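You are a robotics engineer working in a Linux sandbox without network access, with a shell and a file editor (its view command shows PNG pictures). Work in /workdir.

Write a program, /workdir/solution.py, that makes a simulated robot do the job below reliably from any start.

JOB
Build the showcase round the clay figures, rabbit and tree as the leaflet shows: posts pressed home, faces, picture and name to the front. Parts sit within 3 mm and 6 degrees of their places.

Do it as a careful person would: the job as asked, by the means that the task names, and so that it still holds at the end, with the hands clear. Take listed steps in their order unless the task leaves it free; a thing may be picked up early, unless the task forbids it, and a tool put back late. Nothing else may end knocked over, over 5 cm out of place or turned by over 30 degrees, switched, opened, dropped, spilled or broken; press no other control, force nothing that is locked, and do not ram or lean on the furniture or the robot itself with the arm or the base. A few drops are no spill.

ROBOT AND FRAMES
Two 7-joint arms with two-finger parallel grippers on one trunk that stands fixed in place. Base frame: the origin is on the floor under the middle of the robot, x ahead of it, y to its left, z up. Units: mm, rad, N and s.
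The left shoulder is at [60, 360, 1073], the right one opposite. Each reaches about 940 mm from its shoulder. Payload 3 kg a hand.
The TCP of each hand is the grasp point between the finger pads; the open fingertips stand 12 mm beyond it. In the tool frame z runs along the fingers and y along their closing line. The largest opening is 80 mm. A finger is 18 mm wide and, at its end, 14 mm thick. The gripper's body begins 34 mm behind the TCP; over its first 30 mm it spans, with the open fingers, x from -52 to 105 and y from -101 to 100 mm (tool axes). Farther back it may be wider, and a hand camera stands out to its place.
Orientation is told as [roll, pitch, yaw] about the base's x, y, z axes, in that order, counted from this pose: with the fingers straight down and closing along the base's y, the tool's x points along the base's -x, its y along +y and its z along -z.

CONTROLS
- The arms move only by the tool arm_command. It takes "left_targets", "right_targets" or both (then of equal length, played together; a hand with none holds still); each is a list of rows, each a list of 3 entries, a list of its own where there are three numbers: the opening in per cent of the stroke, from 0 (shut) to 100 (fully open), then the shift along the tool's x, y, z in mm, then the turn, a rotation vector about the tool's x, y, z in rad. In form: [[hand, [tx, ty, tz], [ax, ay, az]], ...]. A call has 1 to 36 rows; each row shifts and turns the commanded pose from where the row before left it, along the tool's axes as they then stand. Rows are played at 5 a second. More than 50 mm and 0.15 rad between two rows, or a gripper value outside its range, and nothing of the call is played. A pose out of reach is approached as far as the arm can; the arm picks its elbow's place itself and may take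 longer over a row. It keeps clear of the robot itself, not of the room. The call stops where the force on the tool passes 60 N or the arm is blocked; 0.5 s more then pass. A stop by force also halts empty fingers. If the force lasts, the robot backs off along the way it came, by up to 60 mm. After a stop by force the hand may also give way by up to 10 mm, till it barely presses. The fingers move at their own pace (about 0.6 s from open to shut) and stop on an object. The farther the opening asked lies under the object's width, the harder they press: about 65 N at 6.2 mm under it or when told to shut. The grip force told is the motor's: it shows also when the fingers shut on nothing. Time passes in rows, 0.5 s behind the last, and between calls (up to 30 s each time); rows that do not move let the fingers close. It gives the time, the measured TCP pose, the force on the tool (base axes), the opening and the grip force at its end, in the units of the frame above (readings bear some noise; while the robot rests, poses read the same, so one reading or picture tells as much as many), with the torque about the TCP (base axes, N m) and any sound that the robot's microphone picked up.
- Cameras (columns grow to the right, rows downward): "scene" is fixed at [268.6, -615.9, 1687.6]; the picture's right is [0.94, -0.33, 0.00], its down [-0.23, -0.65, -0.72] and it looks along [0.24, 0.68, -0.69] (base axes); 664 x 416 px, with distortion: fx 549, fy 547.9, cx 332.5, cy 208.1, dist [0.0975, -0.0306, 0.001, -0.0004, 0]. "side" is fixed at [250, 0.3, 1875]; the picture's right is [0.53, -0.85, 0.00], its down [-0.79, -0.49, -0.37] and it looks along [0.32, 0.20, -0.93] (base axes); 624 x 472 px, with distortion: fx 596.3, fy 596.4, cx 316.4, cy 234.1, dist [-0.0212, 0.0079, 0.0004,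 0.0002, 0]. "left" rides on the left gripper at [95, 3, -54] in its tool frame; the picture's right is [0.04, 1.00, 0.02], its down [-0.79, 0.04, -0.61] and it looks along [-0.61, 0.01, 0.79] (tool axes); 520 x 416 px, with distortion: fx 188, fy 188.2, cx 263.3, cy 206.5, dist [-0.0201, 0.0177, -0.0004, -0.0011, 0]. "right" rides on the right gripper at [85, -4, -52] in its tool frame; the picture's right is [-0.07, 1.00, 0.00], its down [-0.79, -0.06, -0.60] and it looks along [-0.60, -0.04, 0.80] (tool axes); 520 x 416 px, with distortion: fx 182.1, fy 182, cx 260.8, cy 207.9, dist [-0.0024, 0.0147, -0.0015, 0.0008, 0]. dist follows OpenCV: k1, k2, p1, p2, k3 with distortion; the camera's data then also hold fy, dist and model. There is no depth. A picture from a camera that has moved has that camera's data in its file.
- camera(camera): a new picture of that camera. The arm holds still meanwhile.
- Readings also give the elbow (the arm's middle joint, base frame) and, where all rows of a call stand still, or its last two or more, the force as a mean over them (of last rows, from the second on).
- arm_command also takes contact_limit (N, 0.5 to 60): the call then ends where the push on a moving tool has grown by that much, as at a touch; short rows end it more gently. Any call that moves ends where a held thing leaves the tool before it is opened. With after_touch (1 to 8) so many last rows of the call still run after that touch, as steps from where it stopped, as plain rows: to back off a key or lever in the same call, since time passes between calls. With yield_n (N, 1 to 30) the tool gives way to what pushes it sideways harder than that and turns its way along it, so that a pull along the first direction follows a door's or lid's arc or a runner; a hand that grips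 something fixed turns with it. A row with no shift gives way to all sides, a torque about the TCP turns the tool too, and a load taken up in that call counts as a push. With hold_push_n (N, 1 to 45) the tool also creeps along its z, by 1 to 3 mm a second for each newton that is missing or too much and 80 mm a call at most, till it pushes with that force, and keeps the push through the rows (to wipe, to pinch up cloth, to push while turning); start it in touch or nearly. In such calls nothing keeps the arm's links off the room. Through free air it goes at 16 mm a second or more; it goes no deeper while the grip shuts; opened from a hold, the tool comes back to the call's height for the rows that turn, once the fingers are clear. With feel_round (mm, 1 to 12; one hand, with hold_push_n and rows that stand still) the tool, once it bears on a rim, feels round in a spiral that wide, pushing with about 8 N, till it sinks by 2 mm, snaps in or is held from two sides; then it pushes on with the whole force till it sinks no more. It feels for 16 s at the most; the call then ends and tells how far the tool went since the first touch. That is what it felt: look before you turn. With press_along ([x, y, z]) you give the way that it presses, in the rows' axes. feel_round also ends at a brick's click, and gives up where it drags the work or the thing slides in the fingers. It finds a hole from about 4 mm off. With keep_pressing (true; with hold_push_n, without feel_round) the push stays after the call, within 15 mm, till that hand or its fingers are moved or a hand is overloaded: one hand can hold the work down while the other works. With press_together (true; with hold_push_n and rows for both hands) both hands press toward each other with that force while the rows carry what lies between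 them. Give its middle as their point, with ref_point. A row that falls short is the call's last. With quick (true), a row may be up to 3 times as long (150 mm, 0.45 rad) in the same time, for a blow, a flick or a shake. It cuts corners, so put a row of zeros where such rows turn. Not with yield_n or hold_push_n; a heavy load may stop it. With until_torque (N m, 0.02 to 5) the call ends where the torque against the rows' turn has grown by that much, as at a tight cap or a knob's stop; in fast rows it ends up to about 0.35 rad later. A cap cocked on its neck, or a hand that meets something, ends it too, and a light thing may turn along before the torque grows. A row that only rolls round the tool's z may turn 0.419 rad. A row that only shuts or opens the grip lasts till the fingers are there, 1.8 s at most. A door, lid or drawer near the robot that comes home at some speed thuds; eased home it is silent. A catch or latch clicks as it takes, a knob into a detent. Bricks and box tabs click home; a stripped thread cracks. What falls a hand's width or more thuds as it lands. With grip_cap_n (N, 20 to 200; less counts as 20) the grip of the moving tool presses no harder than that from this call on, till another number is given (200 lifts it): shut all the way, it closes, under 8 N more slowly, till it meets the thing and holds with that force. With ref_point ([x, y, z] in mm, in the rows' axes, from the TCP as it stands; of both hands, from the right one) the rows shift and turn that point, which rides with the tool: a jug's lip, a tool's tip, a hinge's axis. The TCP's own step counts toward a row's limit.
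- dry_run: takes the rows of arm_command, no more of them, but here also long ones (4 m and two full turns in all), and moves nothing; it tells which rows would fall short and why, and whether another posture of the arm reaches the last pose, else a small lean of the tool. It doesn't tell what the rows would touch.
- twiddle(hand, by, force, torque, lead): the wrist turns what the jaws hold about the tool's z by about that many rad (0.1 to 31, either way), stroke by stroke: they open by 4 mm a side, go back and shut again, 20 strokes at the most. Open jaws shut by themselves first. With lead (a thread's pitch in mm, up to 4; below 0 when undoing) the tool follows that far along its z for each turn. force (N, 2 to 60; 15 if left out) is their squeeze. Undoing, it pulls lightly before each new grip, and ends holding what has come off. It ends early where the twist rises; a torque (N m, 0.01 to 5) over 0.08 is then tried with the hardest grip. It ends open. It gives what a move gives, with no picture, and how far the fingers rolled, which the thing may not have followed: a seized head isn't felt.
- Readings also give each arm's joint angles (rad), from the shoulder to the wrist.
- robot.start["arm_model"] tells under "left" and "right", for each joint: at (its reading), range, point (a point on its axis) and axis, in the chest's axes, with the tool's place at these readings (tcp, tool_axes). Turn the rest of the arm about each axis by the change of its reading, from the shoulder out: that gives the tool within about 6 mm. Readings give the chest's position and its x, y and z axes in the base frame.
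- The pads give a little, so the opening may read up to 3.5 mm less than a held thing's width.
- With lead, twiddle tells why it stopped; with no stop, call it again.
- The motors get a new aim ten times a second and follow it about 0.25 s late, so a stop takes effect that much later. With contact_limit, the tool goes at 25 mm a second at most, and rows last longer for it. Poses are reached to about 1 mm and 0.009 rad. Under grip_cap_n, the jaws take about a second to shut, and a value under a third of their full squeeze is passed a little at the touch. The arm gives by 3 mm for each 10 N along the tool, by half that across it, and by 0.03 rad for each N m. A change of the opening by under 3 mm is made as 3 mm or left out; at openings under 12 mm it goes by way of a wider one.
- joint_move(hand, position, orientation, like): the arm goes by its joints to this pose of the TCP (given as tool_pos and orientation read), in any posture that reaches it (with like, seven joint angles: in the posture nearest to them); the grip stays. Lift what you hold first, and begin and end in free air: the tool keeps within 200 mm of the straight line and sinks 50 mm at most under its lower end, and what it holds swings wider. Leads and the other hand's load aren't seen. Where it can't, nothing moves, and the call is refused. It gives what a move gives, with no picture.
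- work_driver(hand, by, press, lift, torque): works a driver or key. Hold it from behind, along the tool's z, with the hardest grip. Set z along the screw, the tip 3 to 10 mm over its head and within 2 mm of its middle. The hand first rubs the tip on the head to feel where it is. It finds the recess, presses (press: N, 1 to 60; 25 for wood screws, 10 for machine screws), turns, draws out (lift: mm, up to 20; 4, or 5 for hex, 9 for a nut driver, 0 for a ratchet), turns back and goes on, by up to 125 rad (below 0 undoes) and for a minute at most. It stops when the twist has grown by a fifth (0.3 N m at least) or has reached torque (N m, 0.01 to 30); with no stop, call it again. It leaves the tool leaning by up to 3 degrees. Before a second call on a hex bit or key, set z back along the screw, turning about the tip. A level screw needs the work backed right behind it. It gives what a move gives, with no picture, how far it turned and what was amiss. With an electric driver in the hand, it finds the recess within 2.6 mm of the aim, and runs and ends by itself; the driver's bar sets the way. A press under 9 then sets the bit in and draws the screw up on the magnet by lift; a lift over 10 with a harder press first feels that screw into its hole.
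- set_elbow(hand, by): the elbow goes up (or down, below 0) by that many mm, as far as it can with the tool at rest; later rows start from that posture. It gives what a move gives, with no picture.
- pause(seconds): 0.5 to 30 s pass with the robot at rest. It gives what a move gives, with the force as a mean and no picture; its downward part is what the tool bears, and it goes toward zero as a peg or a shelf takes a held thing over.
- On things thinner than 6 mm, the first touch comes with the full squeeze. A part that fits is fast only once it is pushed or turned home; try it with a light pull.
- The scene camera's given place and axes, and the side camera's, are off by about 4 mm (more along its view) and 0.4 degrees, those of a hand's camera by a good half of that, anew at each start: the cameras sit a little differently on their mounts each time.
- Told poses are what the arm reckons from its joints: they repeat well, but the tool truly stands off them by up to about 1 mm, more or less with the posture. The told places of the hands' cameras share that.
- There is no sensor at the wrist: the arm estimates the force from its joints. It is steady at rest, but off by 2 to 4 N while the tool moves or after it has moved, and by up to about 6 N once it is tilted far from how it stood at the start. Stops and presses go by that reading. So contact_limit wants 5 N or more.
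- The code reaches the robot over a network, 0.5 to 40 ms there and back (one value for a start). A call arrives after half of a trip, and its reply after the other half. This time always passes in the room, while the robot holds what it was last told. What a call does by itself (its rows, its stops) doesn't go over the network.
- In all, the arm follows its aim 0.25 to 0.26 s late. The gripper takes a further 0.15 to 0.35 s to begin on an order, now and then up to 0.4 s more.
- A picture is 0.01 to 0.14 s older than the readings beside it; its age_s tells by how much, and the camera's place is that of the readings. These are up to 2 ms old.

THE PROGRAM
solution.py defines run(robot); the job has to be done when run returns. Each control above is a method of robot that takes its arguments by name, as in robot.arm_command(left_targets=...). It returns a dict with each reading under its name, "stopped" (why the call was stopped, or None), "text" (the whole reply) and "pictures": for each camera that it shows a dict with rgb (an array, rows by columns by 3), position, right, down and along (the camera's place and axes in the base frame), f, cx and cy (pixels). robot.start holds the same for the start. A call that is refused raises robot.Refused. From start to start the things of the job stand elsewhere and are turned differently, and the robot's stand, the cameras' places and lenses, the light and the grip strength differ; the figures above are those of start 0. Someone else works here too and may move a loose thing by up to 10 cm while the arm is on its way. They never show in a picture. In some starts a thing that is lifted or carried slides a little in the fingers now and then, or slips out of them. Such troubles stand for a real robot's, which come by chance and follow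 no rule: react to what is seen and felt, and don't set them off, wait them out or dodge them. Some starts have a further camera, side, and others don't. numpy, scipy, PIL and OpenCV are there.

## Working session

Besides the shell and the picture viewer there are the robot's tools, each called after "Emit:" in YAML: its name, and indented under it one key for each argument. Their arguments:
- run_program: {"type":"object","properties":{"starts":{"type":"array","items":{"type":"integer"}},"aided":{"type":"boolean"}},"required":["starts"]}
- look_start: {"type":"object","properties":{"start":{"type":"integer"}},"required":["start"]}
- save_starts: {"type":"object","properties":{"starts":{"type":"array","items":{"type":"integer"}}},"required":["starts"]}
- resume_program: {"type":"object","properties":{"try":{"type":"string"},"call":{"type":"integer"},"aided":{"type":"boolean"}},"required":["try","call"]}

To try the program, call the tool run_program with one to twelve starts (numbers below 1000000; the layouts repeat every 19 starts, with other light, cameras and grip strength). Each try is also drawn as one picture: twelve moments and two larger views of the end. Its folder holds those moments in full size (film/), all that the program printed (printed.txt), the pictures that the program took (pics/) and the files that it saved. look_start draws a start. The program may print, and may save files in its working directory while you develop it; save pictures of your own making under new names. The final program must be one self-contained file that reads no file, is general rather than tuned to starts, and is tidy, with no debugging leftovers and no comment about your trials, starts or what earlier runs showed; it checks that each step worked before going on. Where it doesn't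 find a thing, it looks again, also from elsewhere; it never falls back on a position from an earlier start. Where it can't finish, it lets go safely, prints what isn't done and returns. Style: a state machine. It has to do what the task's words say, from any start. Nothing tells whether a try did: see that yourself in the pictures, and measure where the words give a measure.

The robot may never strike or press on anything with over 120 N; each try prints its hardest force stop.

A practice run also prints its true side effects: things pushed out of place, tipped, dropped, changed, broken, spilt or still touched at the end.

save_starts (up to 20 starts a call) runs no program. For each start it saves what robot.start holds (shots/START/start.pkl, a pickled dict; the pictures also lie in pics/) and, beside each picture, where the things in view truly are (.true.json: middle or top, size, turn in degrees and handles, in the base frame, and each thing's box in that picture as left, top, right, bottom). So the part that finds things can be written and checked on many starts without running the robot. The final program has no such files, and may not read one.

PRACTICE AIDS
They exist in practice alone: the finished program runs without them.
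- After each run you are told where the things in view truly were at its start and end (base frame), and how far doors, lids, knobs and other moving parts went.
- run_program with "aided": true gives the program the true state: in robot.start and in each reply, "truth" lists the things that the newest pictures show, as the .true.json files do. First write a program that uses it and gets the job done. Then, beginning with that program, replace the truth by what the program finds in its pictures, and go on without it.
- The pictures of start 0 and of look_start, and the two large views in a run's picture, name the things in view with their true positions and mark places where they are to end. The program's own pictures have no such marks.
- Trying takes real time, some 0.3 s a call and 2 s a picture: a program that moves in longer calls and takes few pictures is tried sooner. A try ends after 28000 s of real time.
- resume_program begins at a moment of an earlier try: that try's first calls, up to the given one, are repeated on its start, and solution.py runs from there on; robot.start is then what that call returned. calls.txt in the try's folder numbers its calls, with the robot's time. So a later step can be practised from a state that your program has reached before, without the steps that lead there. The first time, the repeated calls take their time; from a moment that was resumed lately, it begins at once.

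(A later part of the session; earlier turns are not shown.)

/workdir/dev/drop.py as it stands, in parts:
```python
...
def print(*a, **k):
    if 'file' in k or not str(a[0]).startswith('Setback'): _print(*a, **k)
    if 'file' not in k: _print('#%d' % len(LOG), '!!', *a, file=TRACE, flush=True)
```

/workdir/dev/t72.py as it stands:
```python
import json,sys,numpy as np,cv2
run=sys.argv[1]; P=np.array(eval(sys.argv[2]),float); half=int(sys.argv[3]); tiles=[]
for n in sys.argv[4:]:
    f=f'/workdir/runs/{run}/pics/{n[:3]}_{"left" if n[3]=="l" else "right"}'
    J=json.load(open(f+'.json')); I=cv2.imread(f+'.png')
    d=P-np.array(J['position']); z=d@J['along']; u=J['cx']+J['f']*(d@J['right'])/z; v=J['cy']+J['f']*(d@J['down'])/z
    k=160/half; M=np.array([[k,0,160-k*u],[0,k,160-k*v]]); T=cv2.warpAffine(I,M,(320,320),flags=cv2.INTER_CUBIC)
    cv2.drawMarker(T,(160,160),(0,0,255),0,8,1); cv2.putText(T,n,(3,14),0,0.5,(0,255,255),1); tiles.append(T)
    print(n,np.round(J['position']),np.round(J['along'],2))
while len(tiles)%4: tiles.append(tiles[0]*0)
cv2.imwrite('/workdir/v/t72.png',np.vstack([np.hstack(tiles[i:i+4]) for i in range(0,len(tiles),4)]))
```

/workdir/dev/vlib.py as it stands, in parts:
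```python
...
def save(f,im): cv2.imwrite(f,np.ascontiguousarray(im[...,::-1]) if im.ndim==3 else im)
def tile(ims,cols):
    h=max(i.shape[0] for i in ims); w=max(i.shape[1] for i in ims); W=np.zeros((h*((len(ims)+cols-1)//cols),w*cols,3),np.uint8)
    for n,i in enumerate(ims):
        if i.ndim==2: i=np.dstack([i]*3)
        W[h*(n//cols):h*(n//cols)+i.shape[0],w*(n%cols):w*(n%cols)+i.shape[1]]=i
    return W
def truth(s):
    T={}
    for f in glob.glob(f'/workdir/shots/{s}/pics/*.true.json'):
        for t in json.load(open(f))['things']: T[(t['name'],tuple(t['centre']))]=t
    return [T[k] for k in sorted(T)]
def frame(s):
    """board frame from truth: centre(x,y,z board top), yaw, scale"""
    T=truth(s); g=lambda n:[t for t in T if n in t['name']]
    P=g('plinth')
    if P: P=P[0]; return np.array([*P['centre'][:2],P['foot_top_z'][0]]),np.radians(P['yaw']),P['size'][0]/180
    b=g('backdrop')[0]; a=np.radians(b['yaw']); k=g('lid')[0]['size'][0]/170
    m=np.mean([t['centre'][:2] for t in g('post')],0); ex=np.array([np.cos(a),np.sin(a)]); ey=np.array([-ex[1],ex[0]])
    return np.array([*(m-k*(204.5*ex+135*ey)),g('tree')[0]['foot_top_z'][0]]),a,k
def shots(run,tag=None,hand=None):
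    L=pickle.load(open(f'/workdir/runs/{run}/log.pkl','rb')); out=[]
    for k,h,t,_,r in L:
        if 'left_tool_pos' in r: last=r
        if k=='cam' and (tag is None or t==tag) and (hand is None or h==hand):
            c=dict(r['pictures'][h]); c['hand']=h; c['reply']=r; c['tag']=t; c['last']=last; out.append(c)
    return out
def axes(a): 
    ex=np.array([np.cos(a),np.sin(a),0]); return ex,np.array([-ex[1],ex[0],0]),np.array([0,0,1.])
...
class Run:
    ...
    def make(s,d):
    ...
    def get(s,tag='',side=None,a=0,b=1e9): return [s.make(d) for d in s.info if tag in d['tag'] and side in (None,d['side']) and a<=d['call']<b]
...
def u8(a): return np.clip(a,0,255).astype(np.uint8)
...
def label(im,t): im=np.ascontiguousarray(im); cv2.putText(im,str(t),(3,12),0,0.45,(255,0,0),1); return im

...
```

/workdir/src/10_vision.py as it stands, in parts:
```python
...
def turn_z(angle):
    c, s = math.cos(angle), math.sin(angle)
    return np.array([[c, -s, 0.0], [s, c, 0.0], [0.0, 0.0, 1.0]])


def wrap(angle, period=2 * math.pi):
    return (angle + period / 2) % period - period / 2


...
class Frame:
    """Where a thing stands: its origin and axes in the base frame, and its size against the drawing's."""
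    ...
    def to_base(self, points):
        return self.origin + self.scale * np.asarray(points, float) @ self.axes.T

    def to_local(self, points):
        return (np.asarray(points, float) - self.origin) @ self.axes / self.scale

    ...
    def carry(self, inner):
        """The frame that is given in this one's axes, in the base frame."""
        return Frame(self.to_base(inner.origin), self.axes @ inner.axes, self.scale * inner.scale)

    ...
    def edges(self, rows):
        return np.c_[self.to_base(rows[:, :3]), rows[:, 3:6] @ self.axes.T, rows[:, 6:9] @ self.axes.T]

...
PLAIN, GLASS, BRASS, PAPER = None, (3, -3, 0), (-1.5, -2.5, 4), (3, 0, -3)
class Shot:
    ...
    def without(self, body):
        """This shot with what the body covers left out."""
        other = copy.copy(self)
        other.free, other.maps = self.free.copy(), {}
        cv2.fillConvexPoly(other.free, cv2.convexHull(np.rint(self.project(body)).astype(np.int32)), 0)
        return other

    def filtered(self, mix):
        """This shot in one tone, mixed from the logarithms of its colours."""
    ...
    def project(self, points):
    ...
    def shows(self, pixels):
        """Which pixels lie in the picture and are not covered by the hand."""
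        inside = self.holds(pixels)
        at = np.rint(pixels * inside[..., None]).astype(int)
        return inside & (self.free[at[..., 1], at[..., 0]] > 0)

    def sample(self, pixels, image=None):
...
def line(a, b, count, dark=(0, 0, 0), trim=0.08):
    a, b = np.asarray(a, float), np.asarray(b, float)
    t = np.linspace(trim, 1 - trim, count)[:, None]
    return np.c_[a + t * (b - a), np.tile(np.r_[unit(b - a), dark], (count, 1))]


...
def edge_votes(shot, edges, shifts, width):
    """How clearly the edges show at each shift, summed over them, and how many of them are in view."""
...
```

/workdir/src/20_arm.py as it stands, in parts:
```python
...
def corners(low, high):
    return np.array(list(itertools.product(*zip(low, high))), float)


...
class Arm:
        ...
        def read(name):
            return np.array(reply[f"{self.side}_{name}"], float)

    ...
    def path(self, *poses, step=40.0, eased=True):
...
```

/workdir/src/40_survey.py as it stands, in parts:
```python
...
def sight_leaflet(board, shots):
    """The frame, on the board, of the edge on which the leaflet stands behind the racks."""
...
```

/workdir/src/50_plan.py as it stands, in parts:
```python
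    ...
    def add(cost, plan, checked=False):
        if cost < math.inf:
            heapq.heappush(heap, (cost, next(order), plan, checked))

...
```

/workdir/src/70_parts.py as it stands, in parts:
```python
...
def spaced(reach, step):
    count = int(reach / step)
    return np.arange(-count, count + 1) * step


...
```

View /workdir/runs/042_start551/film.png

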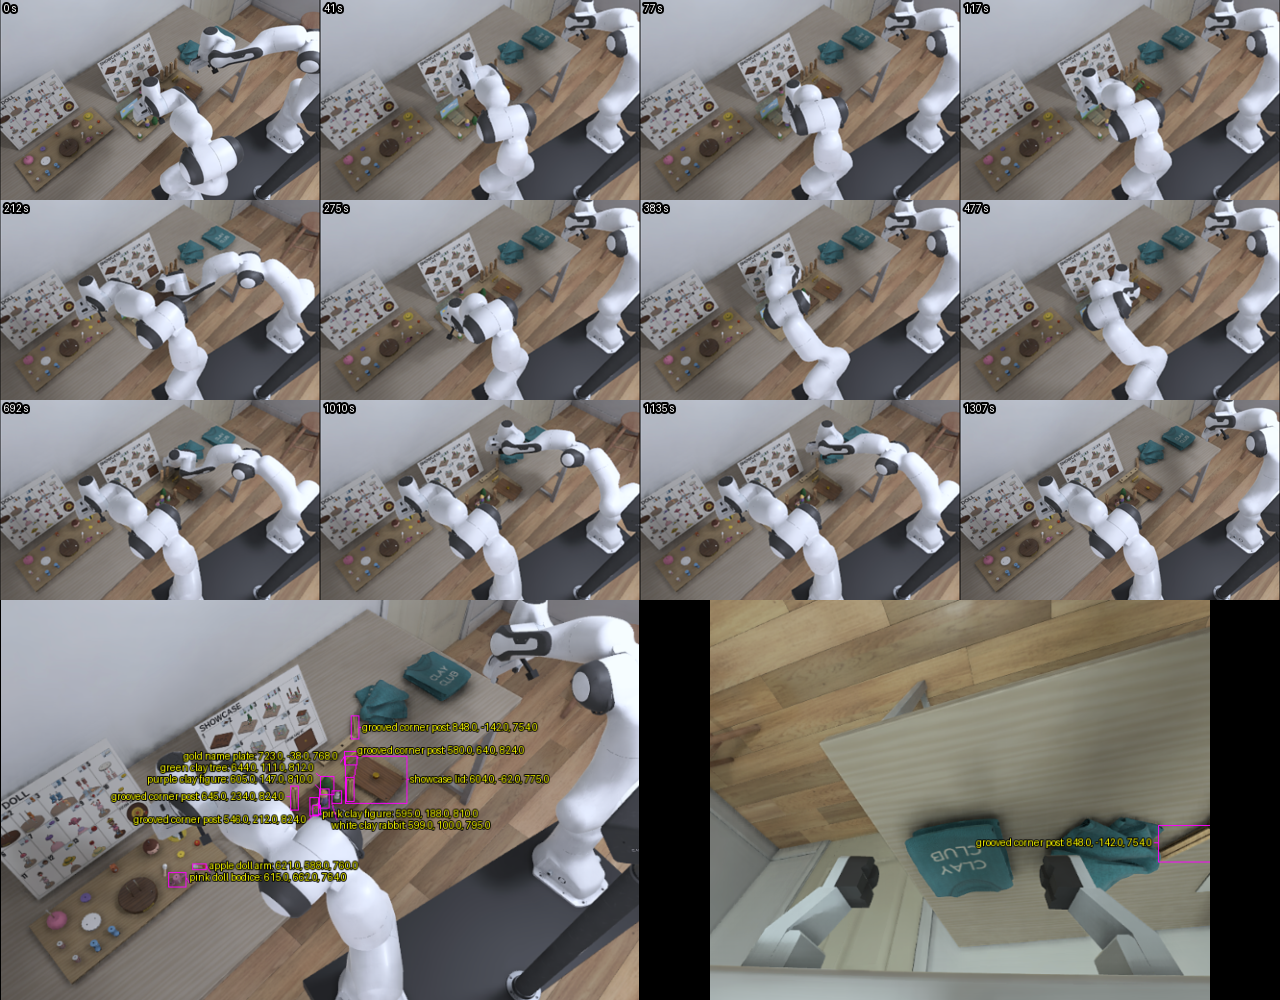

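```bash
cd /workdir && cat dev/t20.py | head -60; sed -n 1,60p dev/vlib.py; ls shots | tr '\n' ' '; python3 -c "
import json,glob
for f in glob.glob('shots/0/pics/*scene*.true.json'):
    J=json.load(open(f)); print(type(J)); 
    for t in (J if isinstance(J,list) else J.get('things',J)): print(str(t)[:200])
" | head -40
```

```text
# offline planner check on all saved starts, from the truth
exec(open('/workdir/dev/vlib.py').read())
import os
class R: pass
def setup(s):
    r=R(); r.start=pickle.load(open(f'/workdir/shots/{s}/start.pkl','rb'))
    steps=leaflet(); parts=sum(steps,[]); b=Bench(r,parts); c,a,k=frame(s); B=Frame(c,turn_z(a),k)
    T=truth(s); t=[t for t in T if t['name']=='showcase leaflet']
    lf=B.sees(Frame([*t[0]['centre'][:2],c[2]-12*k],turn_z(np.radians(t[0]['yaw']))).child((0,-96.5+3,0))) if t else (lambda y,a:LEVEL.child((0,y,-12),np.radians(a)))(*{4:(230,7),6:(208,3.5),7:(183,.6),11:(215,-4),12:(203,-5),15:(206,0),18:(206,5.2)}.get(s%19,(200,0)))
    lf.scale=1.0
    for arm in b.arms.values(): arm.board=B; arm.leaflet=lf
    T=truth(s); K=dict(KEY,**{'narrow pane':'narrow clear','wide pane':'wide clear'}); F={}
    for p in parts:
        L=[t for t in T if K.get(p.name,p.name) in t['name']]; n=[q for q in parts if q.name==p.name].index(p)
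        if n>=len(L): return None
        t=L[n]; f=B.sees(Frame([*t['centre'][:2],t['foot_top_z'][0]+k*p.foot],turn_z(np.radians(t['yaw'])),k))
        if p.nest and beside(f.origin[None],p.nest[:1])[0,0]<0: f.origin[2]=p.nest[1]
        elif abs(f.origin[2])<2: f.origin[2]=0
        F[p]=f
    return b,steps,F,B
if __name__=='__main__':
  for s in [int(x) for x in sys.argv[1:]]:
    S=setup(s)
    if not S: print(s,'incomplete truth'); continue
    b,steps,F,B=S; k=B.scale; out='%d(%d) k%.2f'%(s,s%19,k)
    for p in b.parts:
        if isinstance(p,Figure): b.note(p,B.carry(F[p]))
    for step in steps:
        todo=list(step); fails=0
        while todo:
            p=todo.pop(0); b.arm=b.arms[p.side]; b.note(p,B.carry(F[p]))
            for go in range(3):
                arms=sorted(b.arms.values(),key=lambda a:a is not b.arm)
                plan=choose_plan(arms,[g for g in p.grasps(k) if p.fits_hand(g,k)],p.sources(),p.goals(b.plinth.frame),b.solids(p))
                if not plan: break
                a,g,src,goal=plan; H=held_by(g,k); P=[a.holding(H,f) for f in (src,goal)]
                room=min(clearance(a,q,g.opening,b.solids(p)) for q in P); sl=min(min(a.slack(q),a.slack(shifted(q,140*UP))) for q in P)
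                p.frame=p.home if p.guided else goal; home=p.at_home(b.plinth.frame,0)
                if room<5 or tilt_of(src)>.01 or sl<25 or (abs(g.pitch)>0.4 or not home) and not isinstance(p,Plate) or isinstance(p,Rabbit) or go==2:
                    out+=' | %s %s x%d z%d y%d p%.2f l%.2f r%.1f s%d%s'%(p.name[:6],a.side[0],g.point[0],g.point[2],round(np.degrees(g.yaw)),g.pitch,tilt_of(src),room,sl,'' if home else ' via')
                if home: break
            if not plan:
                out+=' | %s NONE'%p.name[:6]; fails+=1
                if fails<len(step): todo.append(p); continue
                out+='!!!'; p.frame=p.home
            p.built=True; fails=0
    print(out,flush=True)
import numpy as np, cv2, pickle, json, glob, sys
sys.path.insert(0,'/workdir')
from scipy.spatial.transform import Rotation as Rot
def proj(c,P):
    P=np.asarray(P,float); R=np.array([c['right'],c['down'],c['along']]); q=(P-c['position'])@R.T
    x=q[...,0]/q[...,2]; y=q[...,1]/q[...,2]; k1,k2,p1,p2,k3=c['dist']; r=x*x+y*y; g=1+k1*r+k2*r*r+k3*r**3
    return np.stack([c['f']*(x*g+2*p1*x*y+p2*(r+2*x*x))+c['cx'],c['fy']*(y*g+p1*(r+2*y*y)+2*p2*x*y)+c['cy']],-1)
def rect(c,O,U,V,nu,nv):
    u,v=np.meshgrid(np.arange(nu),np.arange(nv)); P=np.array(O)+u[...,None]*np.array(U)+v[...,None]*np.array(V)
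    m=proj(c,P).astype(np.float32); return cv2.remap(c['rgb'],m[...,0],m[...,1],cv2.INTER_CUBIC)
def save(f,im): cv2.imwrite(f,np.ascontiguousarray(im[...,::-1]) if im.ndim==3 else im)
def tile(ims,cols):
    h=max(i.shape[0] for i in ims); w=max(i.shape[1] for i in ims); W=np.zeros((h*((len(ims)+cols-1)//cols),w*cols,3),np.uint8)
    for n,i in enumerate(ims):
        if i.ndim==2: i=np.dstack([i]*3)
        W[h*(n//cols):h*(n//cols)+i.shape[0],w*(n%cols):w*(n%cols)+i.shape[1]]=i
    return W
def truth(s):
    T={}
    for f in glob.glob(f'/workdir/shots/{s}/pics/*.true.json'):
        for t in json.load(open(f))['things']: T[(t['name'],tuple(t['centre']))]=t
    return [T[k] for k in sorted(T)]
def frame(s):
    """board frame from truth: centre(x,y,z board top), yaw, scale"""
    T=truth(s); g=lambda n:[t for t in T if n in t['name']]
    P=g('plinth')
    if P: P=P[0]; return np.array([*P['centre'][:2],P['foot_top_z'][0]]),np.radians(P['yaw']),P['size'][0]/180
    b=g('backdrop')[0]; a=np.radians(b['yaw']); k=g('lid')[0]['size'][0]/170
    m=np.mean([t['centre'][:2] for t in g('post')],0); ex=np.array([np.cos(a),np.sin(a)]); ey=np.array([-ex[1],ex[0]])
    return np.array([*(m-k*(204.5*ex+135*ey)),g('tree')[0]['foot_top_z'][0]]),a,k
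def shots(run,tag=None,hand=None):
    L=pickle.load(open(f'/workdir/runs/{run}/log.pkl','rb')); out=[]
    for k,h,t,_,r in L:
        if 'left_tool_pos' in r: last=r
        if k=='cam' and (tag is None or t==tag) and (hand is None or h==hand):
            c=dict(r['pictures'][h]); c['hand']=h; c['reply']=r; c['tag']=t; c['last']=last; out.append(c)
    return out
def axes(a): 
    ex=np.array([np.cos(a),np.sin(a),0]); return ex,np.array([-ex[1],ex[0],0]),np.array([0,0,1.])
def grid(im,x0,y0,s,step=10):
    im=im.copy(); H,W=im.shape[:2]
    for x in range(int(np.ceil(x0/step))*step,int(x0+W/s),step):
        u=int(round((x-x0)*s)); im[::6,u]=(0,255,255); cv2.putText(im,str(x),(u-8,10),0,0.35,(0,255,255),1)
    for y in range(int(y0//step)*step,int(y0-H/s),-step):
        v=int(round((y0-y)*s)); im[v,::6]=(0,255,255); cv2.putText(im,str(y),(0,v+3),0,0.35,(0,255,255),1)
    return im
for _f in sorted(glob.glob('/workdir/src/*.py')): exec(compile(open(_f).read(),_f,'exec'))
def draw(shot,edges,z=3,rot=True,crop=None,im=None,col=(0,255,255)):
    if im is None: im=cv2.resize(np.clip(shot.rgb,0,255).astype(np.uint8),None,fx=z,fy=z,interpolation=cv2.INTER_CUBIC)
    px=shot.project(edges[:,:3])
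    for u,v in px:
        cv2.circle(im,(int(round(((u+.5)*z-.5)*8)),int(round(((v+.5)*z-.5)*8))),6,col,-1,cv2.LINE_AA,3)
    if crop is not None:
        ok=(px[:,0]>0)&(px[:,0]<520)&(px[:,1]>0)&(px[:,1]<416)
        if ok.any():
            a=np.maximum(px[ok].min(0)-crop,0).astype(int)*z; b=(px[ok].max(0)+crop).astype(int)*z; im=im[a[1]:b[1],a[0]:b[0]]
    return np.ascontiguousarray(im[::-1,::-1]) if rot else im
np.set_printoptions(precision=2,suppress=True,linewidth=200)

R0=np.diag([-1.,1.,-1.])
0 1 10 1000 11 12 123456 13 14 15 16 17 18 19 2 20 200001 200002 200003 200004 200005 200006 200007 200008 200009 200010 200011 200012 200013 200014 200015 200016 200017 200018 200019 200020 201 202 203 204 205 206 207 208 209 210 211 212 213 214 215 216 217 218 219 220 23 3 31 38 4 5 50 5003 6 7 70001 8 9 <class 'dict'>
{'name': 'pink clay figure', 'centre': [745.0, 222.0, 792.0], 'size': [30.0, 30.0, 80.0], 'yaw': 80.0, 'tilt': 0, 'foot_top_z': [752.0, 833.0], 'box': [400, 186, 414, 215]}
{'name': 'purple clay figure', 'centre': [510.0, 313.0, 792.0], 'size': [30.0, 30.0, 80.0], 'yaw': -126.0, 'tilt': 0, 'foot_top_z': [752.0, 833.0], 'box': [295, 183, 307, 211]}
{'name': 'green clay tree', 'centre': [503.0, 264.0, 795.0], 'size': [40.0, 40.0, 85.0], 'yaw': 67.0, 'tilt': 0, 'foot_top_z': [752.0, 837.0], 'box': [296, 196, 314, 227]}
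{'name': 'white clay rabbit', 'centre': [473.0, 389.0, 777.0], 'size': [30.0, 30.0, 50.0], 'yaw': 163.0, 'tilt': 0, 'foot_top_z': [752.0, 803.0], 'box': [272, 177, 285, 196]}
{'name': 'painted blue backdrop', 'centre': [649.0, 359.0, 805.0], 'size': [142.0, 3.0, 99.0], 'yaw': -77.0, 'tilt': 3, 'foot_top_z': [755.0, 854.0], 'box': [332, 138, 368, 199]}
{'name': 'wide clear pane', 'centre': [693.0, 370.0, 805.0], 'size': [142.0, 3.0, 99.0], 'yaw': -77.0, 'tilt': 3, 'foot_top_z': [755.0, 854.0], 'box': [348, 132, 383, 193]}
{'name': 'narrow clear pane', 'centre': [604.0, 349.0, 805.0], 'size': [91.0, 3.0, 99.0], 'yaw': -77.0, 'tilt': 3, 'foot_top_z': [755.0, 854.0], 'box': [324, 150, 345, 200]}
{'name': 'narrow clear pane', 'centre': [560.0, 338.0, 805.0], 'size': [91.0, 3.0, 99.0], 'yaw': -77.0, 'tilt': 3, 'foot_top_z': [755.0, 854.0], 'box': [308, 156, 329, 205]}
{'name': 'showcase lid', 'centre': [606.0, -63.0, 775.0], 'size': [172.0, 121.0, 25.0], 'yaw': -159.0, 'tilt': 0, 'foot_top_z': [762.0, 788.0], 'box': [351, 276, 456, 365]}
{'name': 'gold name plate', 'centre': [725.0, -38.0, 768.0], 'size': [61.0, 4.0, 26.0], 'yaw': 103.0, 'tilt': 0, 'foot_top_z': [755.0, 781.0], 'box': [440, 277, 464, 305]}
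{'name': 'grooved corner post', 'centre': [768.0, 45.0, 816.0], 'size': [16.0, 16.0, 119.0], 'yaw': 6.0, 'tilt': 0, 'foot_top_z': [756.0, 876.0], 'box': [446, 222, 464, 261]}
{'name': 'grooved corner post', 'centre': [778.0, -1.0, 816.0], 'size': [16.0, 16.0, 119.0], 'yaw': -82.0, 'tilt': 0, 'foot_top_z': [756.0, 876.0], 'box': [460, 235, 479, 276]}
{'name': 'grooved corner post', 'centre': [789.0, -46.0, 816.0], 'size': [16.0, 16.0, 119.0], 'yaw': 103.0, 'tilt': 0, 'foot_top_z': [756.0, 876.0], 'box': [476, 251, 496, 290]}
{'name': 'grooved corner post', 'centre': [800.0, -91.0, 816.0], 'size': [16.0, 16.0, 119.0], 'yaw': 103.0, 'tilt': 0, 'foot_top_z': [756.0, 876.0], 'box': [491, 266, 515, 307]}
{'name': 'apple doll arm', 'centre': [621.0, 588.0, 760.0], 'size': [30.0, 38.0, 18.0], 'yaw': -77.0, 'tilt': 0, 'foot_top_z': [751.0, 770.0], 'box': [307, 128, 316, 139]}
{'name': 'oblong showcase plinth', 'centre': [603.0, 146.0, 763.0], 'size': [182.0, 152.0, 22.0], 'yaw': -77.0, 'tilt': 0, 'foot_top_z': [752.0, 774.0], 'box': [314, 206, 415, 289]}
```

```bash
cd /workdir && python3 dev/t72.py 042_start552 704,-238,758 130 345r 347r 350r 355r 359r 361r 363r 365r && cp v/t72.png v/a.png && python3 dev/t72.py 042_start551 848,-142,754 130 343r 359r 397r 413r 425r 432r 434r 436r && python3 -c "
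import cv2,numpy as np
cv2.imwrite('v/t72.png',np.vstack([cv2.imread('v/a.png'),cv2.imread('v/t72.png')]))"
```

```text
345r [ 417.  125. 1017.] [ 0.6  -0.01 -0.8 ]
347r [ 410.   44. 1017.] [ 0.61 -0.01 -0.8 ]
350r [ 460.  -75. 1017.] [ 0.61 -0.01 -0.8 ]
355r [ 460.  -75. 1017.] [ 0.61 -0.01 -0.8 ]
359r [ 617. -200.  930.] [ 0.53 -0.3  -0.8 ]
361r [ 606. -266.  929.] [ 0.58  0.17 -0.8 ]
363r [ 661. -327.  989.] [ 0.17  0.58 -0.8 ]
365r [ 755. -303.  968.] [-0.48  0.37 -0.79]
343r [ 570.  -13. 1010.] [ 0.6   0.1  -0.79]
359r [ 467.  160. 1009.] [ 0.6   0.1  -0.79]
397r [ 572.  -13. 1008.] [ 0.6   0.09 -0.79]
413r [683. -15. 926.] [ 0.72  0.09 -0.69]
425r [459. 221. 975.] [ 0.6  -0.08 -0.79]
432r [ 586.  -72. 1008.] [ 0.6   0.1  -0.79]
434r [ 756. -119.  910.] [ 0.7  -0.17 -0.69]
436r [ 763. -187.  907.] [ 0.67  0.3  -0.67]
```

View /workdir/v/t72.png

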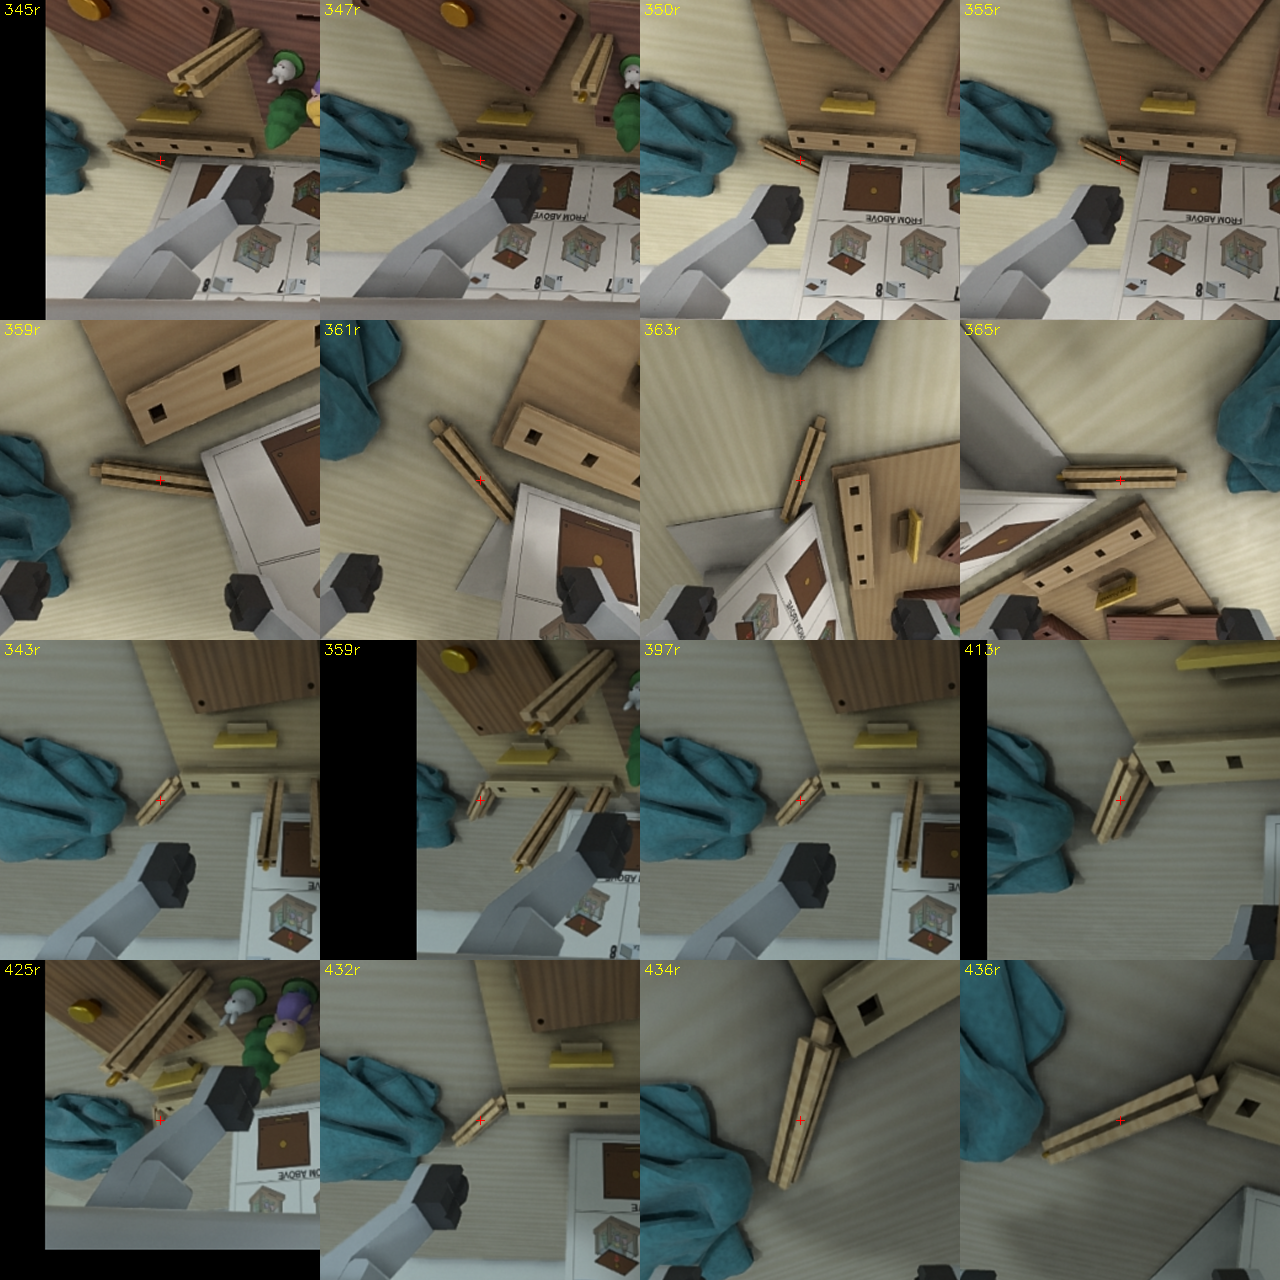

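```bash
cd /workdir && cat > dev/t74.py <<'E'
exec(open('/workdir/dev/vlib.py').read())
import os
from collections import defaultdict
D=defaultdict(dict)
for s in sorted(int(x) for x in os.listdir('shots')):
    try: c,a,k=frame(s)
    except Exception: continue
    B=Frame(c,turn_z(a),k)
    for t in truth(s):
        n=t['name']
        if any(w in n for w in ('clay','pane','backdrop','post','showcase lid','name plate','plinth')): continue
        p=B.to_local(np.array(t['centre'])); 
        if p[0]>-480 and p[0]<600 or 'leaflet' in n and 'show' in n:
            D[s%19].setdefault(n,'%s (%d %d) s%s y%d top%d'%(n[:14],p[0],p[1],np.array(t['size']).astype(int),wrap(np.radians(t['yaw'])-a)*57.3,(t['foot_top_z'][1]-c[2])/k))
for l in sorted(D): print(l,' | '.join(D[l].values()))
E
python3 dev/t74.py; grep -n "PAPER\|def edge_votes" -A0 src/*.py; sed -n '/^def edge_votes/,/^def /p' src/10_vision.py; sed -n '/class Run/,$p' dev/vlib.py
```

```text
src/10_vision.py:68:PLAIN, GLASS, BRASS, PAPER = None, (3, -3, 0), (-1.5, -2.5, 4), (3, 0, -3)
--
src/10_vision.py:193:def edge_votes(shot, edges, shifts, width):
--
src/40_survey.py:34:        views.append(shot.filtered(PAPER))
def edge_votes(shot, edges, shifts, width):
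    """How clearly the edges show at each shift, summed over them, and how many of them are in view."""
    _, _, across, sign = in_picture(shot, edges)
    pixels, light = shot.project(edges[:, :3] + shifts[:, None]), shot.light(0.55 * width)
    step = shot.sample(pixels - width * across, light) - shot.sample(pixels + width * across, light)
    step = np.where(sign == 0, np.sqrt(np.mean(step ** 2, 2)), sign * step.mean(2))
    seen = shot.shows(pixels)
    return np.sum(step / (np.abs(step) + 0.12) * seen, 1), seen.sum(1)


def find_edges(shot, edges, reach):
class Run:
    def __init__(s,run):
        if isinstance(run,int): run=lastrun(run)
        D=pickle.load(open(f'/workdir/runs/{run}/log.pkl','rb')); s.name=run; s.log=D['log']; s.start=D['start']; s.notes=D['notes']; s.info=D['shots']; s.cache={}; s.tones={}
        files=sorted([f for f in glob.glob(f'/workdir/runs/{run}/pics/*.png') if '/000_' not in f],key=lambda f:int(f.split('/')[-1].split('_')[0]))
        cams=[i for i,(n,k,r) in enumerate(s.log) if n=='camera']; s.files=dict(zip(cams,files))
    def pic(s,d):
        p=dict(s.log[d['call']][2]['pictures'][d['side']])
        if 'rgb' not in p: p['rgb']=cv2.imread(s.files[d['call']])[...,::-1]
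        return p
    def make(s,d):
        if d['call'] in s.cache: return s.cache[d['call']]
        if len(s.cache)>24: s.cache.clear()
        r=s.log[d['call']][2]; sh=s.cache[d['call']]=Shot(s.pic(d),d['fix']); sh.truth=r.get('truth')
        sh.free=np.unpackbits(d['free'])[:sh.free.size].reshape(sh.free.shape); sh.tool=Frame(*d['tool'])
        for k in ('opening','side','tag','call','pose','fix'): setattr(sh,k,d[k])
        sh.board=d['board'] and Frame(*d['board'])
        if sh.side not in s.tones: s.tones[sh.side]=np.mean([s.pic(x)['rgb'].mean((0,1)) for x in [x for x in s.info if x['side']==sh.side][:2]],0).astype(np.float32)
        sh.tone=s.tones[sh.side]; return sh
    def get(s,tag='',side=None,a=0,b=1e9): return [s.make(d) for d in s.info if tag in d['tag'] and side in (None,d['side']) and a<=d['call']<b]
    def at(s,call): return s.make([d for d in s.info if d['call']<=call][-1])
    def before(s,call,n): return [s.make(d) for d in [d for d in s.info if d['call']<call][-n:]]
    def state(s,call): return [x for x in s.notes['states'] if x['call']<=call][-1]
def u8(a): return np.clip(a,0,255).astype(np.uint8)
def up(sh): return np.ascontiguousarray(u8(sh.rgb)[::-1,::-1])
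def label(im,t): im=np.ascontiguousarray(im); cv2.putText(im,str(t),(3,12),0,0.45,(255,0,0),1); return im

KEY={'pink figure':'pink clay','purple figure':'purple clay','rabbit':'clay rabbit','tree':'clay tree'}
def tframe(T,name,k):
    t=[t for t in T if KEY.get(name,name) in t['name']][0]; return Frame([*t['centre'][:2],t['foot_top_z'][0]],turn_z(np.radians(t['yaw'])),k)
import timeTraceback (most recent call last):
  File "/workdir/dev/t74.py", line 14, in <module>
    D[s%19].setdefault(n,'%s (%d %d) s%s y%d top%d'%(n[:14],p[0],p[1],np.array(t['size']).astype(int),wrap(np.radians(t['yaw'])-a)*57.3,(t['foot_top_z'][1]-c[2])/k))
                                                                               ~^^^^^^^^
KeyError: 'size'
```

```bash
cd /workdir && sed -i "s/np.array(t\['size'\])/np.array(t.get('size',[0]))/; s/t\['yaw'\]/t.get('yaw',0)/; s/t\['foot_top_z'\]\[1\]/t.get('foot_top_z',[0,t['centre'][2]])[1]/" dev/t74.py && python3 dev/t74.py | cut -c1-330; python3 - <<'E'
exec(open('/workdir/dev/vlib.py').read())
seen=set()
for s in range(19):
    for t in truth(s):
        if ('teal' in t['name'] or 'showcase leaflet' in t['name']) and t['name'] not in seen: seen.add(t['name']); print(s,t)
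E
```

```text
0 apple doll arm (-421 115) s[30 38 18] y0 top17 | showcase work  (4 30) s[587 253  28] y0 top15
1 apple doll arm (-402 107) s[33 41 20] y0 top18 | red hat flower (-353 183) s[19 19 12] y0 top10 | showcase work  (5 29) s[594 256  29] y0 top15 | showcase leafl (49 272) s[420 193 265] y0 top247 | teal t-shirt (484 174) s[0] y95 top8
2 showcase work  (5 30) s[596 257  29] y0 top16 | apple doll arm (-411 115) s[31 39 19] y0 top17
3 showcase work  (5 29) s[580 250  28] y0 top16 | apple doll arm (-417 118) s[32 40 19] y0 top19
4 apple doll arm (-453 126) s[31 38 19] y0 top20 | showcase work  (5 29) s[542 234  26] y0 top16
5 showcase work  (4 29) s[593 256  29] y0 top15 | apple doll arm (-404 108) s[32 40 20] y0 top18 | teal t-shirt (484 174) s[0] y94 top8 | red hat flower (-355 184) s[19 19 12] y0 top10
6 apple doll arm (-406 115) s[32 40 20] y0 top19 | showcase work  (5 30) s[590 254  28] y0 top16
7 apple doll arm (-414 114) s[31 39 19] y0 top18 | showcase work  (5 29) s[586 252  28] y0 top15
8 showcase work  (4 29) s[556 239  27] y0 top15
9 showcase work  (5 29) s[536 231  26] y0 top16 | apple doll arm (-451 120) s[32 40 19] y0 top21
10 showcase work  (4 30) s[578 249  28] y0 top16 | apple doll arm (-415 110) s[32 40 19] y0 top19 | red hat flower (-366 187) s[18 18 12] y0 top12
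11 showcase work  (5 30) s[555 239  27] y0 top15
12 apple doll arm (-436 122) s[32 40 20] y0 top19 | showcase work  (5 29) s[553 238  27] y0 top15
13 showcase leafl (72 302) s[420 193 265] y0 top272 | showcase work  (5 30) s[542 234  26] y0 top16
14 showcase work  (5 29) s[593 256  29] y0 top15 | apple doll arm (-411 117) s[31 39 19] y0 top17
15 apple doll arm (-404 112) s[32 40 20] y0 top19 | red hat flower (-354 186) s[19 19 12] y0 top11 | showcase work  (5 30) s[594 256  29] y0 top16
16 showcase work  (5 30) s[594 256  29] y0 top16 | teal t-shirt (484 173) s[0] y86 top9
17 apple doll arm (-417 119) s[32 39 19] y0 top19 | red hat flower (-368 193) s[18 18 12] y0 top11 | teal t-shirt (496 175) s[0] y83 top10 | showcase work  (5 29) s[579 250  28] y0 top16
18 showcase work  (5 29) s[558 240  27] y0 top15 | apple doll arm (-434 122) s[31 39 19] y0 top19 | red hat flower (-383 200) s[18 18 11] y0 top11
13 {'name': 'showcase leaflet', 'centre': [817.0, -144.0, 876.0], 'size': [420.0, 193.0, 265.0], 'yaw': -100.0, 'tilt': 0, 'foot_top_z': [743.0, 1009.0], 'box': [-1, 184, 225, 390]}
```

```bash
cd /workdir && cat > dev/t75.py <<'E'
exec(open('/workdir/dev/vlib.py').read())
import os,re
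runs=sorted([r for r in os.listdir('runs') if os.path.exists(f'runs/{r}/log.pkl') and r[:3] in ('022','023','024','027','031','036','021','019')])
def ends(board,foot,shots,mixes):
    up=np.array([0,0.451,0.892])
    out=[]
    for mix,signed in mixes:
        rows=np.vstack([line((s*210/board.scale,0,0)+10*up,(s*210/board.scale,0,0)+200*up,25,*([(-s,0,0)] if signed else []),trim=0) for s in (-1,1)])
        xs=spaced(150,1.5); sh=np.outer(xs,board.carry(foot).axes[:,0])*board.scale
        v=sum(edge_votes(s.filtered(mix),board.carry(foot).edges(rows),sh,2)[0] for s in shots)
        i=np.argmax(v); rival=v[np.abs(xs-xs[i])>15].max(); out.append((xs[i],v[i],rival))
    return out
if __name__=='__main__':
  D={}
  for r in runs:
    s=int(r.split('start')[1])
    if len(D.get(s%19,[]))>=4: continue
    R=Run(r)
    for side in ('right','left'):
        d=[d for d in R.info if d['side']==side]; e=[x for x in d if x['board']]
        if not e: continue
        board=Frame(*e[0]['board']); shots=[]
        for x in d[:4]:
            x=dict(x,fix=e[0]['fix']); shots.append(R.make(x))
        foot=sight_leaflet(board,shots)
        D.setdefault(s%19,[]).append(side[0]+' '.join('%d:%d/%d'%o for o in ends(board,foot,shots,[(PAPER,1),(PLAIN,0)])))
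  for l in sorted(D): print(l,' | '.join(D[l]))
E
sed -n '/^def line/,/^def /p' src/10_vision.py; sed -n '/def filtered/,/^    def /p' src/10_vision.py; OMP_NUM_THREADS=1 python3 dev/t75.py
```

```text
def line(a, b, count, dark=(0, 0, 0), trim=0.08):
    a, b = np.asarray(a, float), np.asarray(b, float)
    t = np.linspace(trim, 1 - trim, count)[:, None]
    return np.c_[a + t * (b - a), np.tile(np.r_[unit(b - a), dark], (count, 1))]


def oblong(x, y, z, width, depth, counts, dark_inside=0, trim=0.08):
    def filtered(self, mix):
        """This shot in one tone, mixed from the logarithms of its colours."""
        if mix is None:
            return self
        if mix not in self.maps:
            tone = np.log(cv2.GaussianBlur(self.rgb, (0, 0), 0.6) + 20) @ np.array(mix, np.float32)
            other = self.maps[mix] = copy.copy(self)
            other.rgb, other.maps = 100 * np.exp(np.clip(tone - np.median(tone), -2, 1))[..., None], {}
        return self.maps[mix]

    def light(self, blur):
0 r15:42/41 -111:66/65 | l-108:33/27 120:67/65 | r15:41/36 -111:68/62 | l13:33/31 124:65/65
1 r121:17/13 123:50/49 | l121:21/16 121:57/56 | r-69:21/16 -73:59/58 | l123:26/16 51:66/66
2 r84:35/14 84:51/45 | l84:45/17 84:67/54 | r81:22/15 84:57/51 | l84:56/16 84:93/55
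3 r-127:51/46 -132:69/59 | l-123:48/29 -130:75/61 | r-124:36/33 103:54/49 | l-124:41/26 -129:59/52
4 r-79:44/17 -76:73/66 | l-75:43/18 -117:52/48 | r-78:67/20 -76:92/83 | l-75:31/21 -117:51/43
5 r-48:25/16 138:52/49 | l127:18/18 132:54/53 | r-48:21/17 136:53/48 | l-49:23/23 133:57/51
6 r-144:38/20 -150:76/49 | l-145:30/13 82:54/46 | r-147:43/22 -150:62/49 | l-145:35/21 127:63/57
7 r6:34/29 115:80/66 | l7:46/38 115:70/61 | r7:33/26 115:73/54 | l7:57/40 115:79/59
8 l-51:27/20 109:63/59 | r-51:26/25 -100:58/54 | l-49:31/20 -94:63/58 | r-49:29/25 -97:75/55 | l-52:30/18 108:63/56
9 r33:49/19 36:64/54 | l34:24/23 150:65/56 | r36:50/28 36:55/54 | l-99:28/23 150:58/53
10 r-61:25/21 -106:71/56 | l-57:21/15 124:66/61
11 r112:30/18 112:103/60 | l114:27/14 115:96/56 | r112:67/16 112:94/52 | l115:66/18 117:89/49
12 r-33:31/19 88:53/48 | l-31:35/16 90:71/68 | r-36:17/14 87:44/40 | l-30:28/19 127:74/74
13 r72:54/18 -150:62/56 | l72:67/18 72:94/58
14 r-121:33/25 -126:67/63 | l0:39/28 106:52/48
15 r-79:37/16 127:36/34 | l-79:19/19 -123:56/54 | r-82:49/19 -126:67/64 | l-81:23/21 129:66/62
16 r1:34/24 -118:75/52 | l-111:36/29 115:69/68
17 r-67:31/17 -67:75/63 | l114:22/20 -114:81/65 | r-69:50/22 -114:87/85 | l-70:23/20 -114:65/64
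18 r-37:24/19 88:77/61 | l88:39/23 -127:66/60
```

```bash
cd /workdir && cat > dev/t76.py <<'E'
exec(open('/workdir/dev/vlib.py').read())
import os,re
runs=sorted([r for r in os.listdir('runs') if os.path.exists(f'runs/{r}/log.pkl') and r[:3] in ('022','023','024','027','031','036','021','019')])
def each(limit=2):
  D={}
  for r in runs:
    s=int(r.split('start')[1])
    if D.get(s%19,0)>=limit: continue
    R=Run(r); D[s%19]=D.get(s%19,0)+1
    for side in ('right','left'):
        d=[d for d in R.info if d['side']==side]; e=[x for x in d if x['board']]
        if not e: continue
        board=Frame(*e[0]['board']); shots=[R.make(dict(x,fix=e[0]['fix'])) for x in [x for x in d if not x['board']][-6:]]
        yield s,side,board,shots
if __name__=='__main__':
  ims=[]
  for s,side,board,shots in each(1):
    if s%19 not in (1,5,18) or side!='right': continue
    foot=sight_leaflet(board,shots[:4]); upv=np.array([0,0.451,0.892])
    x,h=np.meshgrid(spaced(380,2),np.arange(290,-20,-2)); P=board.carry(foot).to_base(x[...,None]*np.array([1,0,0])+h[...,None]*upv)
    for sh in shots:
        px=sh.project(P); im=u8(sh.sample(px))*sh.shows(px)[...,None].astype(np.uint8); ims.append(label(im,s%19))
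  save('v/t76.png',tile(ims,3))
E
OMP_NUM_THREADS=1 python3 dev/t76.py
```

```text
(no output)
```

View /workdir/v/t76.png

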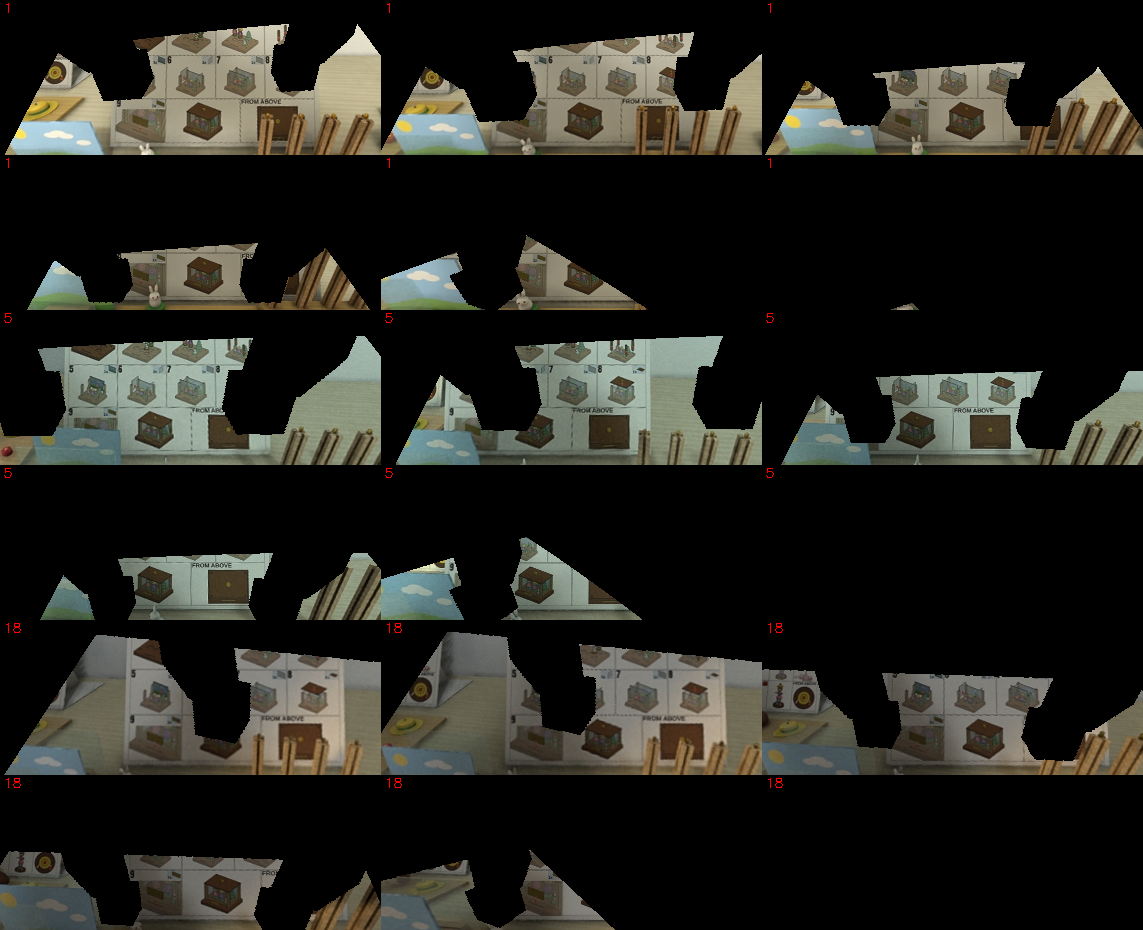

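```bash
cd /workdir && cat > dev/t77.py <<'E'
__n=__name__; __name__='x'
exec(open('/workdir/dev/t76.py').read())
def ends(board,foot,shots):
    views=[]
    for shot in shots:
        for box in (((-290, -95, 0), (300, 168, 0)), ((-270, 130, 0), (-120, 145, 105)), ((120, 125, 0), (290, 150, 120))):
            shot = shot.without(board.to_base(corners(*box)))
        views.append(shot)
    up=np.array([0,0.451,0.892]); X=np.array([1,0,0.])
    sheet=Frame(board.to_base(foot.origin),board.axes@foot.axes)
    rows={PAPER:np.vstack([line(x*X+10*up,x*X+200*up,12,-np.sign(x)*X,0) for x in (-210,210)]),
          PLAIN:np.vstack([line(x*X+32*up,x*X+66*up,8,s*X,0) for x,s in ((-59,1),(16,-1),(89,1),(171,-1))])}
    xs=spaced(170,2)
    v=sum(edge_votes(s.filtered(mix),sheet.edges(r),np.outer(xs,sheet.axes[:,0]),3)[0] for s in views for mix,r in rows.items())
    i=np.argmax(v); return xs[i],v[i],v[np.abs(xs-xs[i])>20].max(),v[xs>xs[i]+20].max(initial=0)
D={}
for s,side,board,shots in each(4):
    foot=sight_leaflet(board,shots[:4])
    D.setdefault(s%19,[]).append(side[0]+'%d:%d/%d'%ends(board,foot,shots[:4])[:3])
for l in sorted(D): print(l,' '.join(D[l]))
E
OMP_NUM_THREADS=1 python3 dev/t77.py
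```

```text
0 r12:85/52 l12:81/48 r12:86/51 l10:77/50 r12:83/45 l12:75/45 r12:74/39 l14:78/48
1 r50:62/57 l50:74/62 r50:67/47 l50:78/60 r50:66/45 l50:78/59 r-102:61/59 l50:72/64
2 r86:73/54 l86:66/47 r84:73/55 l84:78/38
3 r-6:94/46 l-6:93/51 r-6:88/43 l-6:91/46 r-6:86/42 l-6:91/51 r-6:78/40 l-6:93/39
4 r-72:96/48 l-72:103/41 r-72:104/48 l-72:98/37 r-72:108/49 l-72:97/36 r-74:99/47 l-72:101/39
5 r-52:112/38 l-52:100/26 r-54:104/38 l-50:112/38 r-52:112/39 l-50:114/38
6 r-30:91/34 l-30:81/36 r-30:99/38 l-28:101/37 r-30:89/32 l-28:91/30 r-28:90/32 l-30:97/29
7 r4:87/54 l4:94/48 r2:88/42 l4:99/43 r4:86/49 l4:84/41 r4:89/52 l4:94/44
8 l-50:98/33 r-54:94/35 l-52:97/40 r-54:102/34 l-50:100/33
9 r30:78/47 l28:84/49 r30:91/50 l28:85/48 r26:89/57 l30:72/46 r28:84/54 l30:84/50
10 r-66:106/44 l-64:94/44
11 r-164:60/36 l-166:47/46 r104:64/46 l108:62/39 r106:68/47 l108:60/39 r108:56/46 l106:69/41
12 r-30:84/21 l-30:102/39 r-30:85/18 l-32:101/38 r-30:63/18 l-32:101/38 r-30:87/24 l-32:104/39
13 r66:70/55 l66:76/54
14 r-4:97/51 l-4:92/38
15 r-86:86/37 l-86:100/46 r-86:117/49 l-86:102/45
16 r2:89/48 l4:78/44
17 r-72:106/42 l-72:103/43 r-72:116/48 l-72:109/37
18 r82:65/59 l84:73/54
```

```bash
cd /workdir && python3 - <<'E'
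s=open('dev/t77.py').read()
s=s.replace("xs=spaced(170,2)","xs=spaced(130,2)").replace("i=np.argmax(v); return xs[i],","i=np.argmax(v); return xs[v>0.75*v.max()].max(),")
s=s.replace("((-270, 130, 0), (-120, 145, 105)), ((120, 125, 0), (290, 150, 120))","((-275, 85, 0), (-115, 145, 108)), ((115, 115, 0), (295, 155, 125))")
open('dev/t77.py','w').write(s)
E
OMP_NUM_THREADS=1 python3 dev/t77.py
```

```text
0 r18:85/52 l16:81/45 r18:86/48 l16:76/44 r16:83/43 l16:74/40 r16:74/39 l18:78/47
1 r52:60/57 l56:71/61 r54:66/47 l54:75/60 r54:65/45 l54:74/59 r54:61/57 l56:70/64
2 r90:66/51 l92:65/50 r90:64/54 l90:77/42
3 r0:93/45 l-2:92/49 r0:87/43 l0:91/44 r-2:85/34 l0:91/48 r0:77/36 l0:93/35
4 r-66:96/48 l-66:99/43 r-66:102/49 l-66:95/39 r-68:107/49 l-66:94/39 r-68:98/48 l-66:98/41
5 r-48:105/39 l-48:97/26 r-48:100/38 l-46:111/38 r-46:109/39 l-46:112/38
6 r-24:90/30 l-24:80/19 r-24:99/38 l-24:99/37 r-24:89/32 l-24:90/20 r-24:89/31 l-24:95/29
7 r10:86/43 l8:92/40 r8:86/30 l8:97/42 r8:85/41 l8:83/33 r8:87/46 l10:93/38
8 l-48:97/33 r-46:86/25 l-46:94/40 r-48:97/34 l-48:94/33
9 r34:72/47 l34:84/49 r36:80/50 l34:84/48 r34:78/57 l36:71/46 r34:74/54 l34:84/50
10 r-60:103/44 l-60:91/44
11 r108:36/32 l112:46/33 r112:61/39 l112:61/26 r112:64/38 l112:60/29 r112:55/38 l110:68/30
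12 r-24:77/19 l-24:90/25 r-26:79/17 l-24:89/23 r-26:61/17 l-24:88/23 r-24:82/20 l-24:93/24
13 r70:64/56 l72:68/55
14 r2:93/31 l0:89/23
15 r-82:83/37 l-80:96/47 r-80:113/49 l-80:98/46
16 r8:87/37 l10:77/41
17 r-66:106/43 l-66:103/45 r-66:116/48 l-66:108/37
18 r86:61/54 l88:62/55
```

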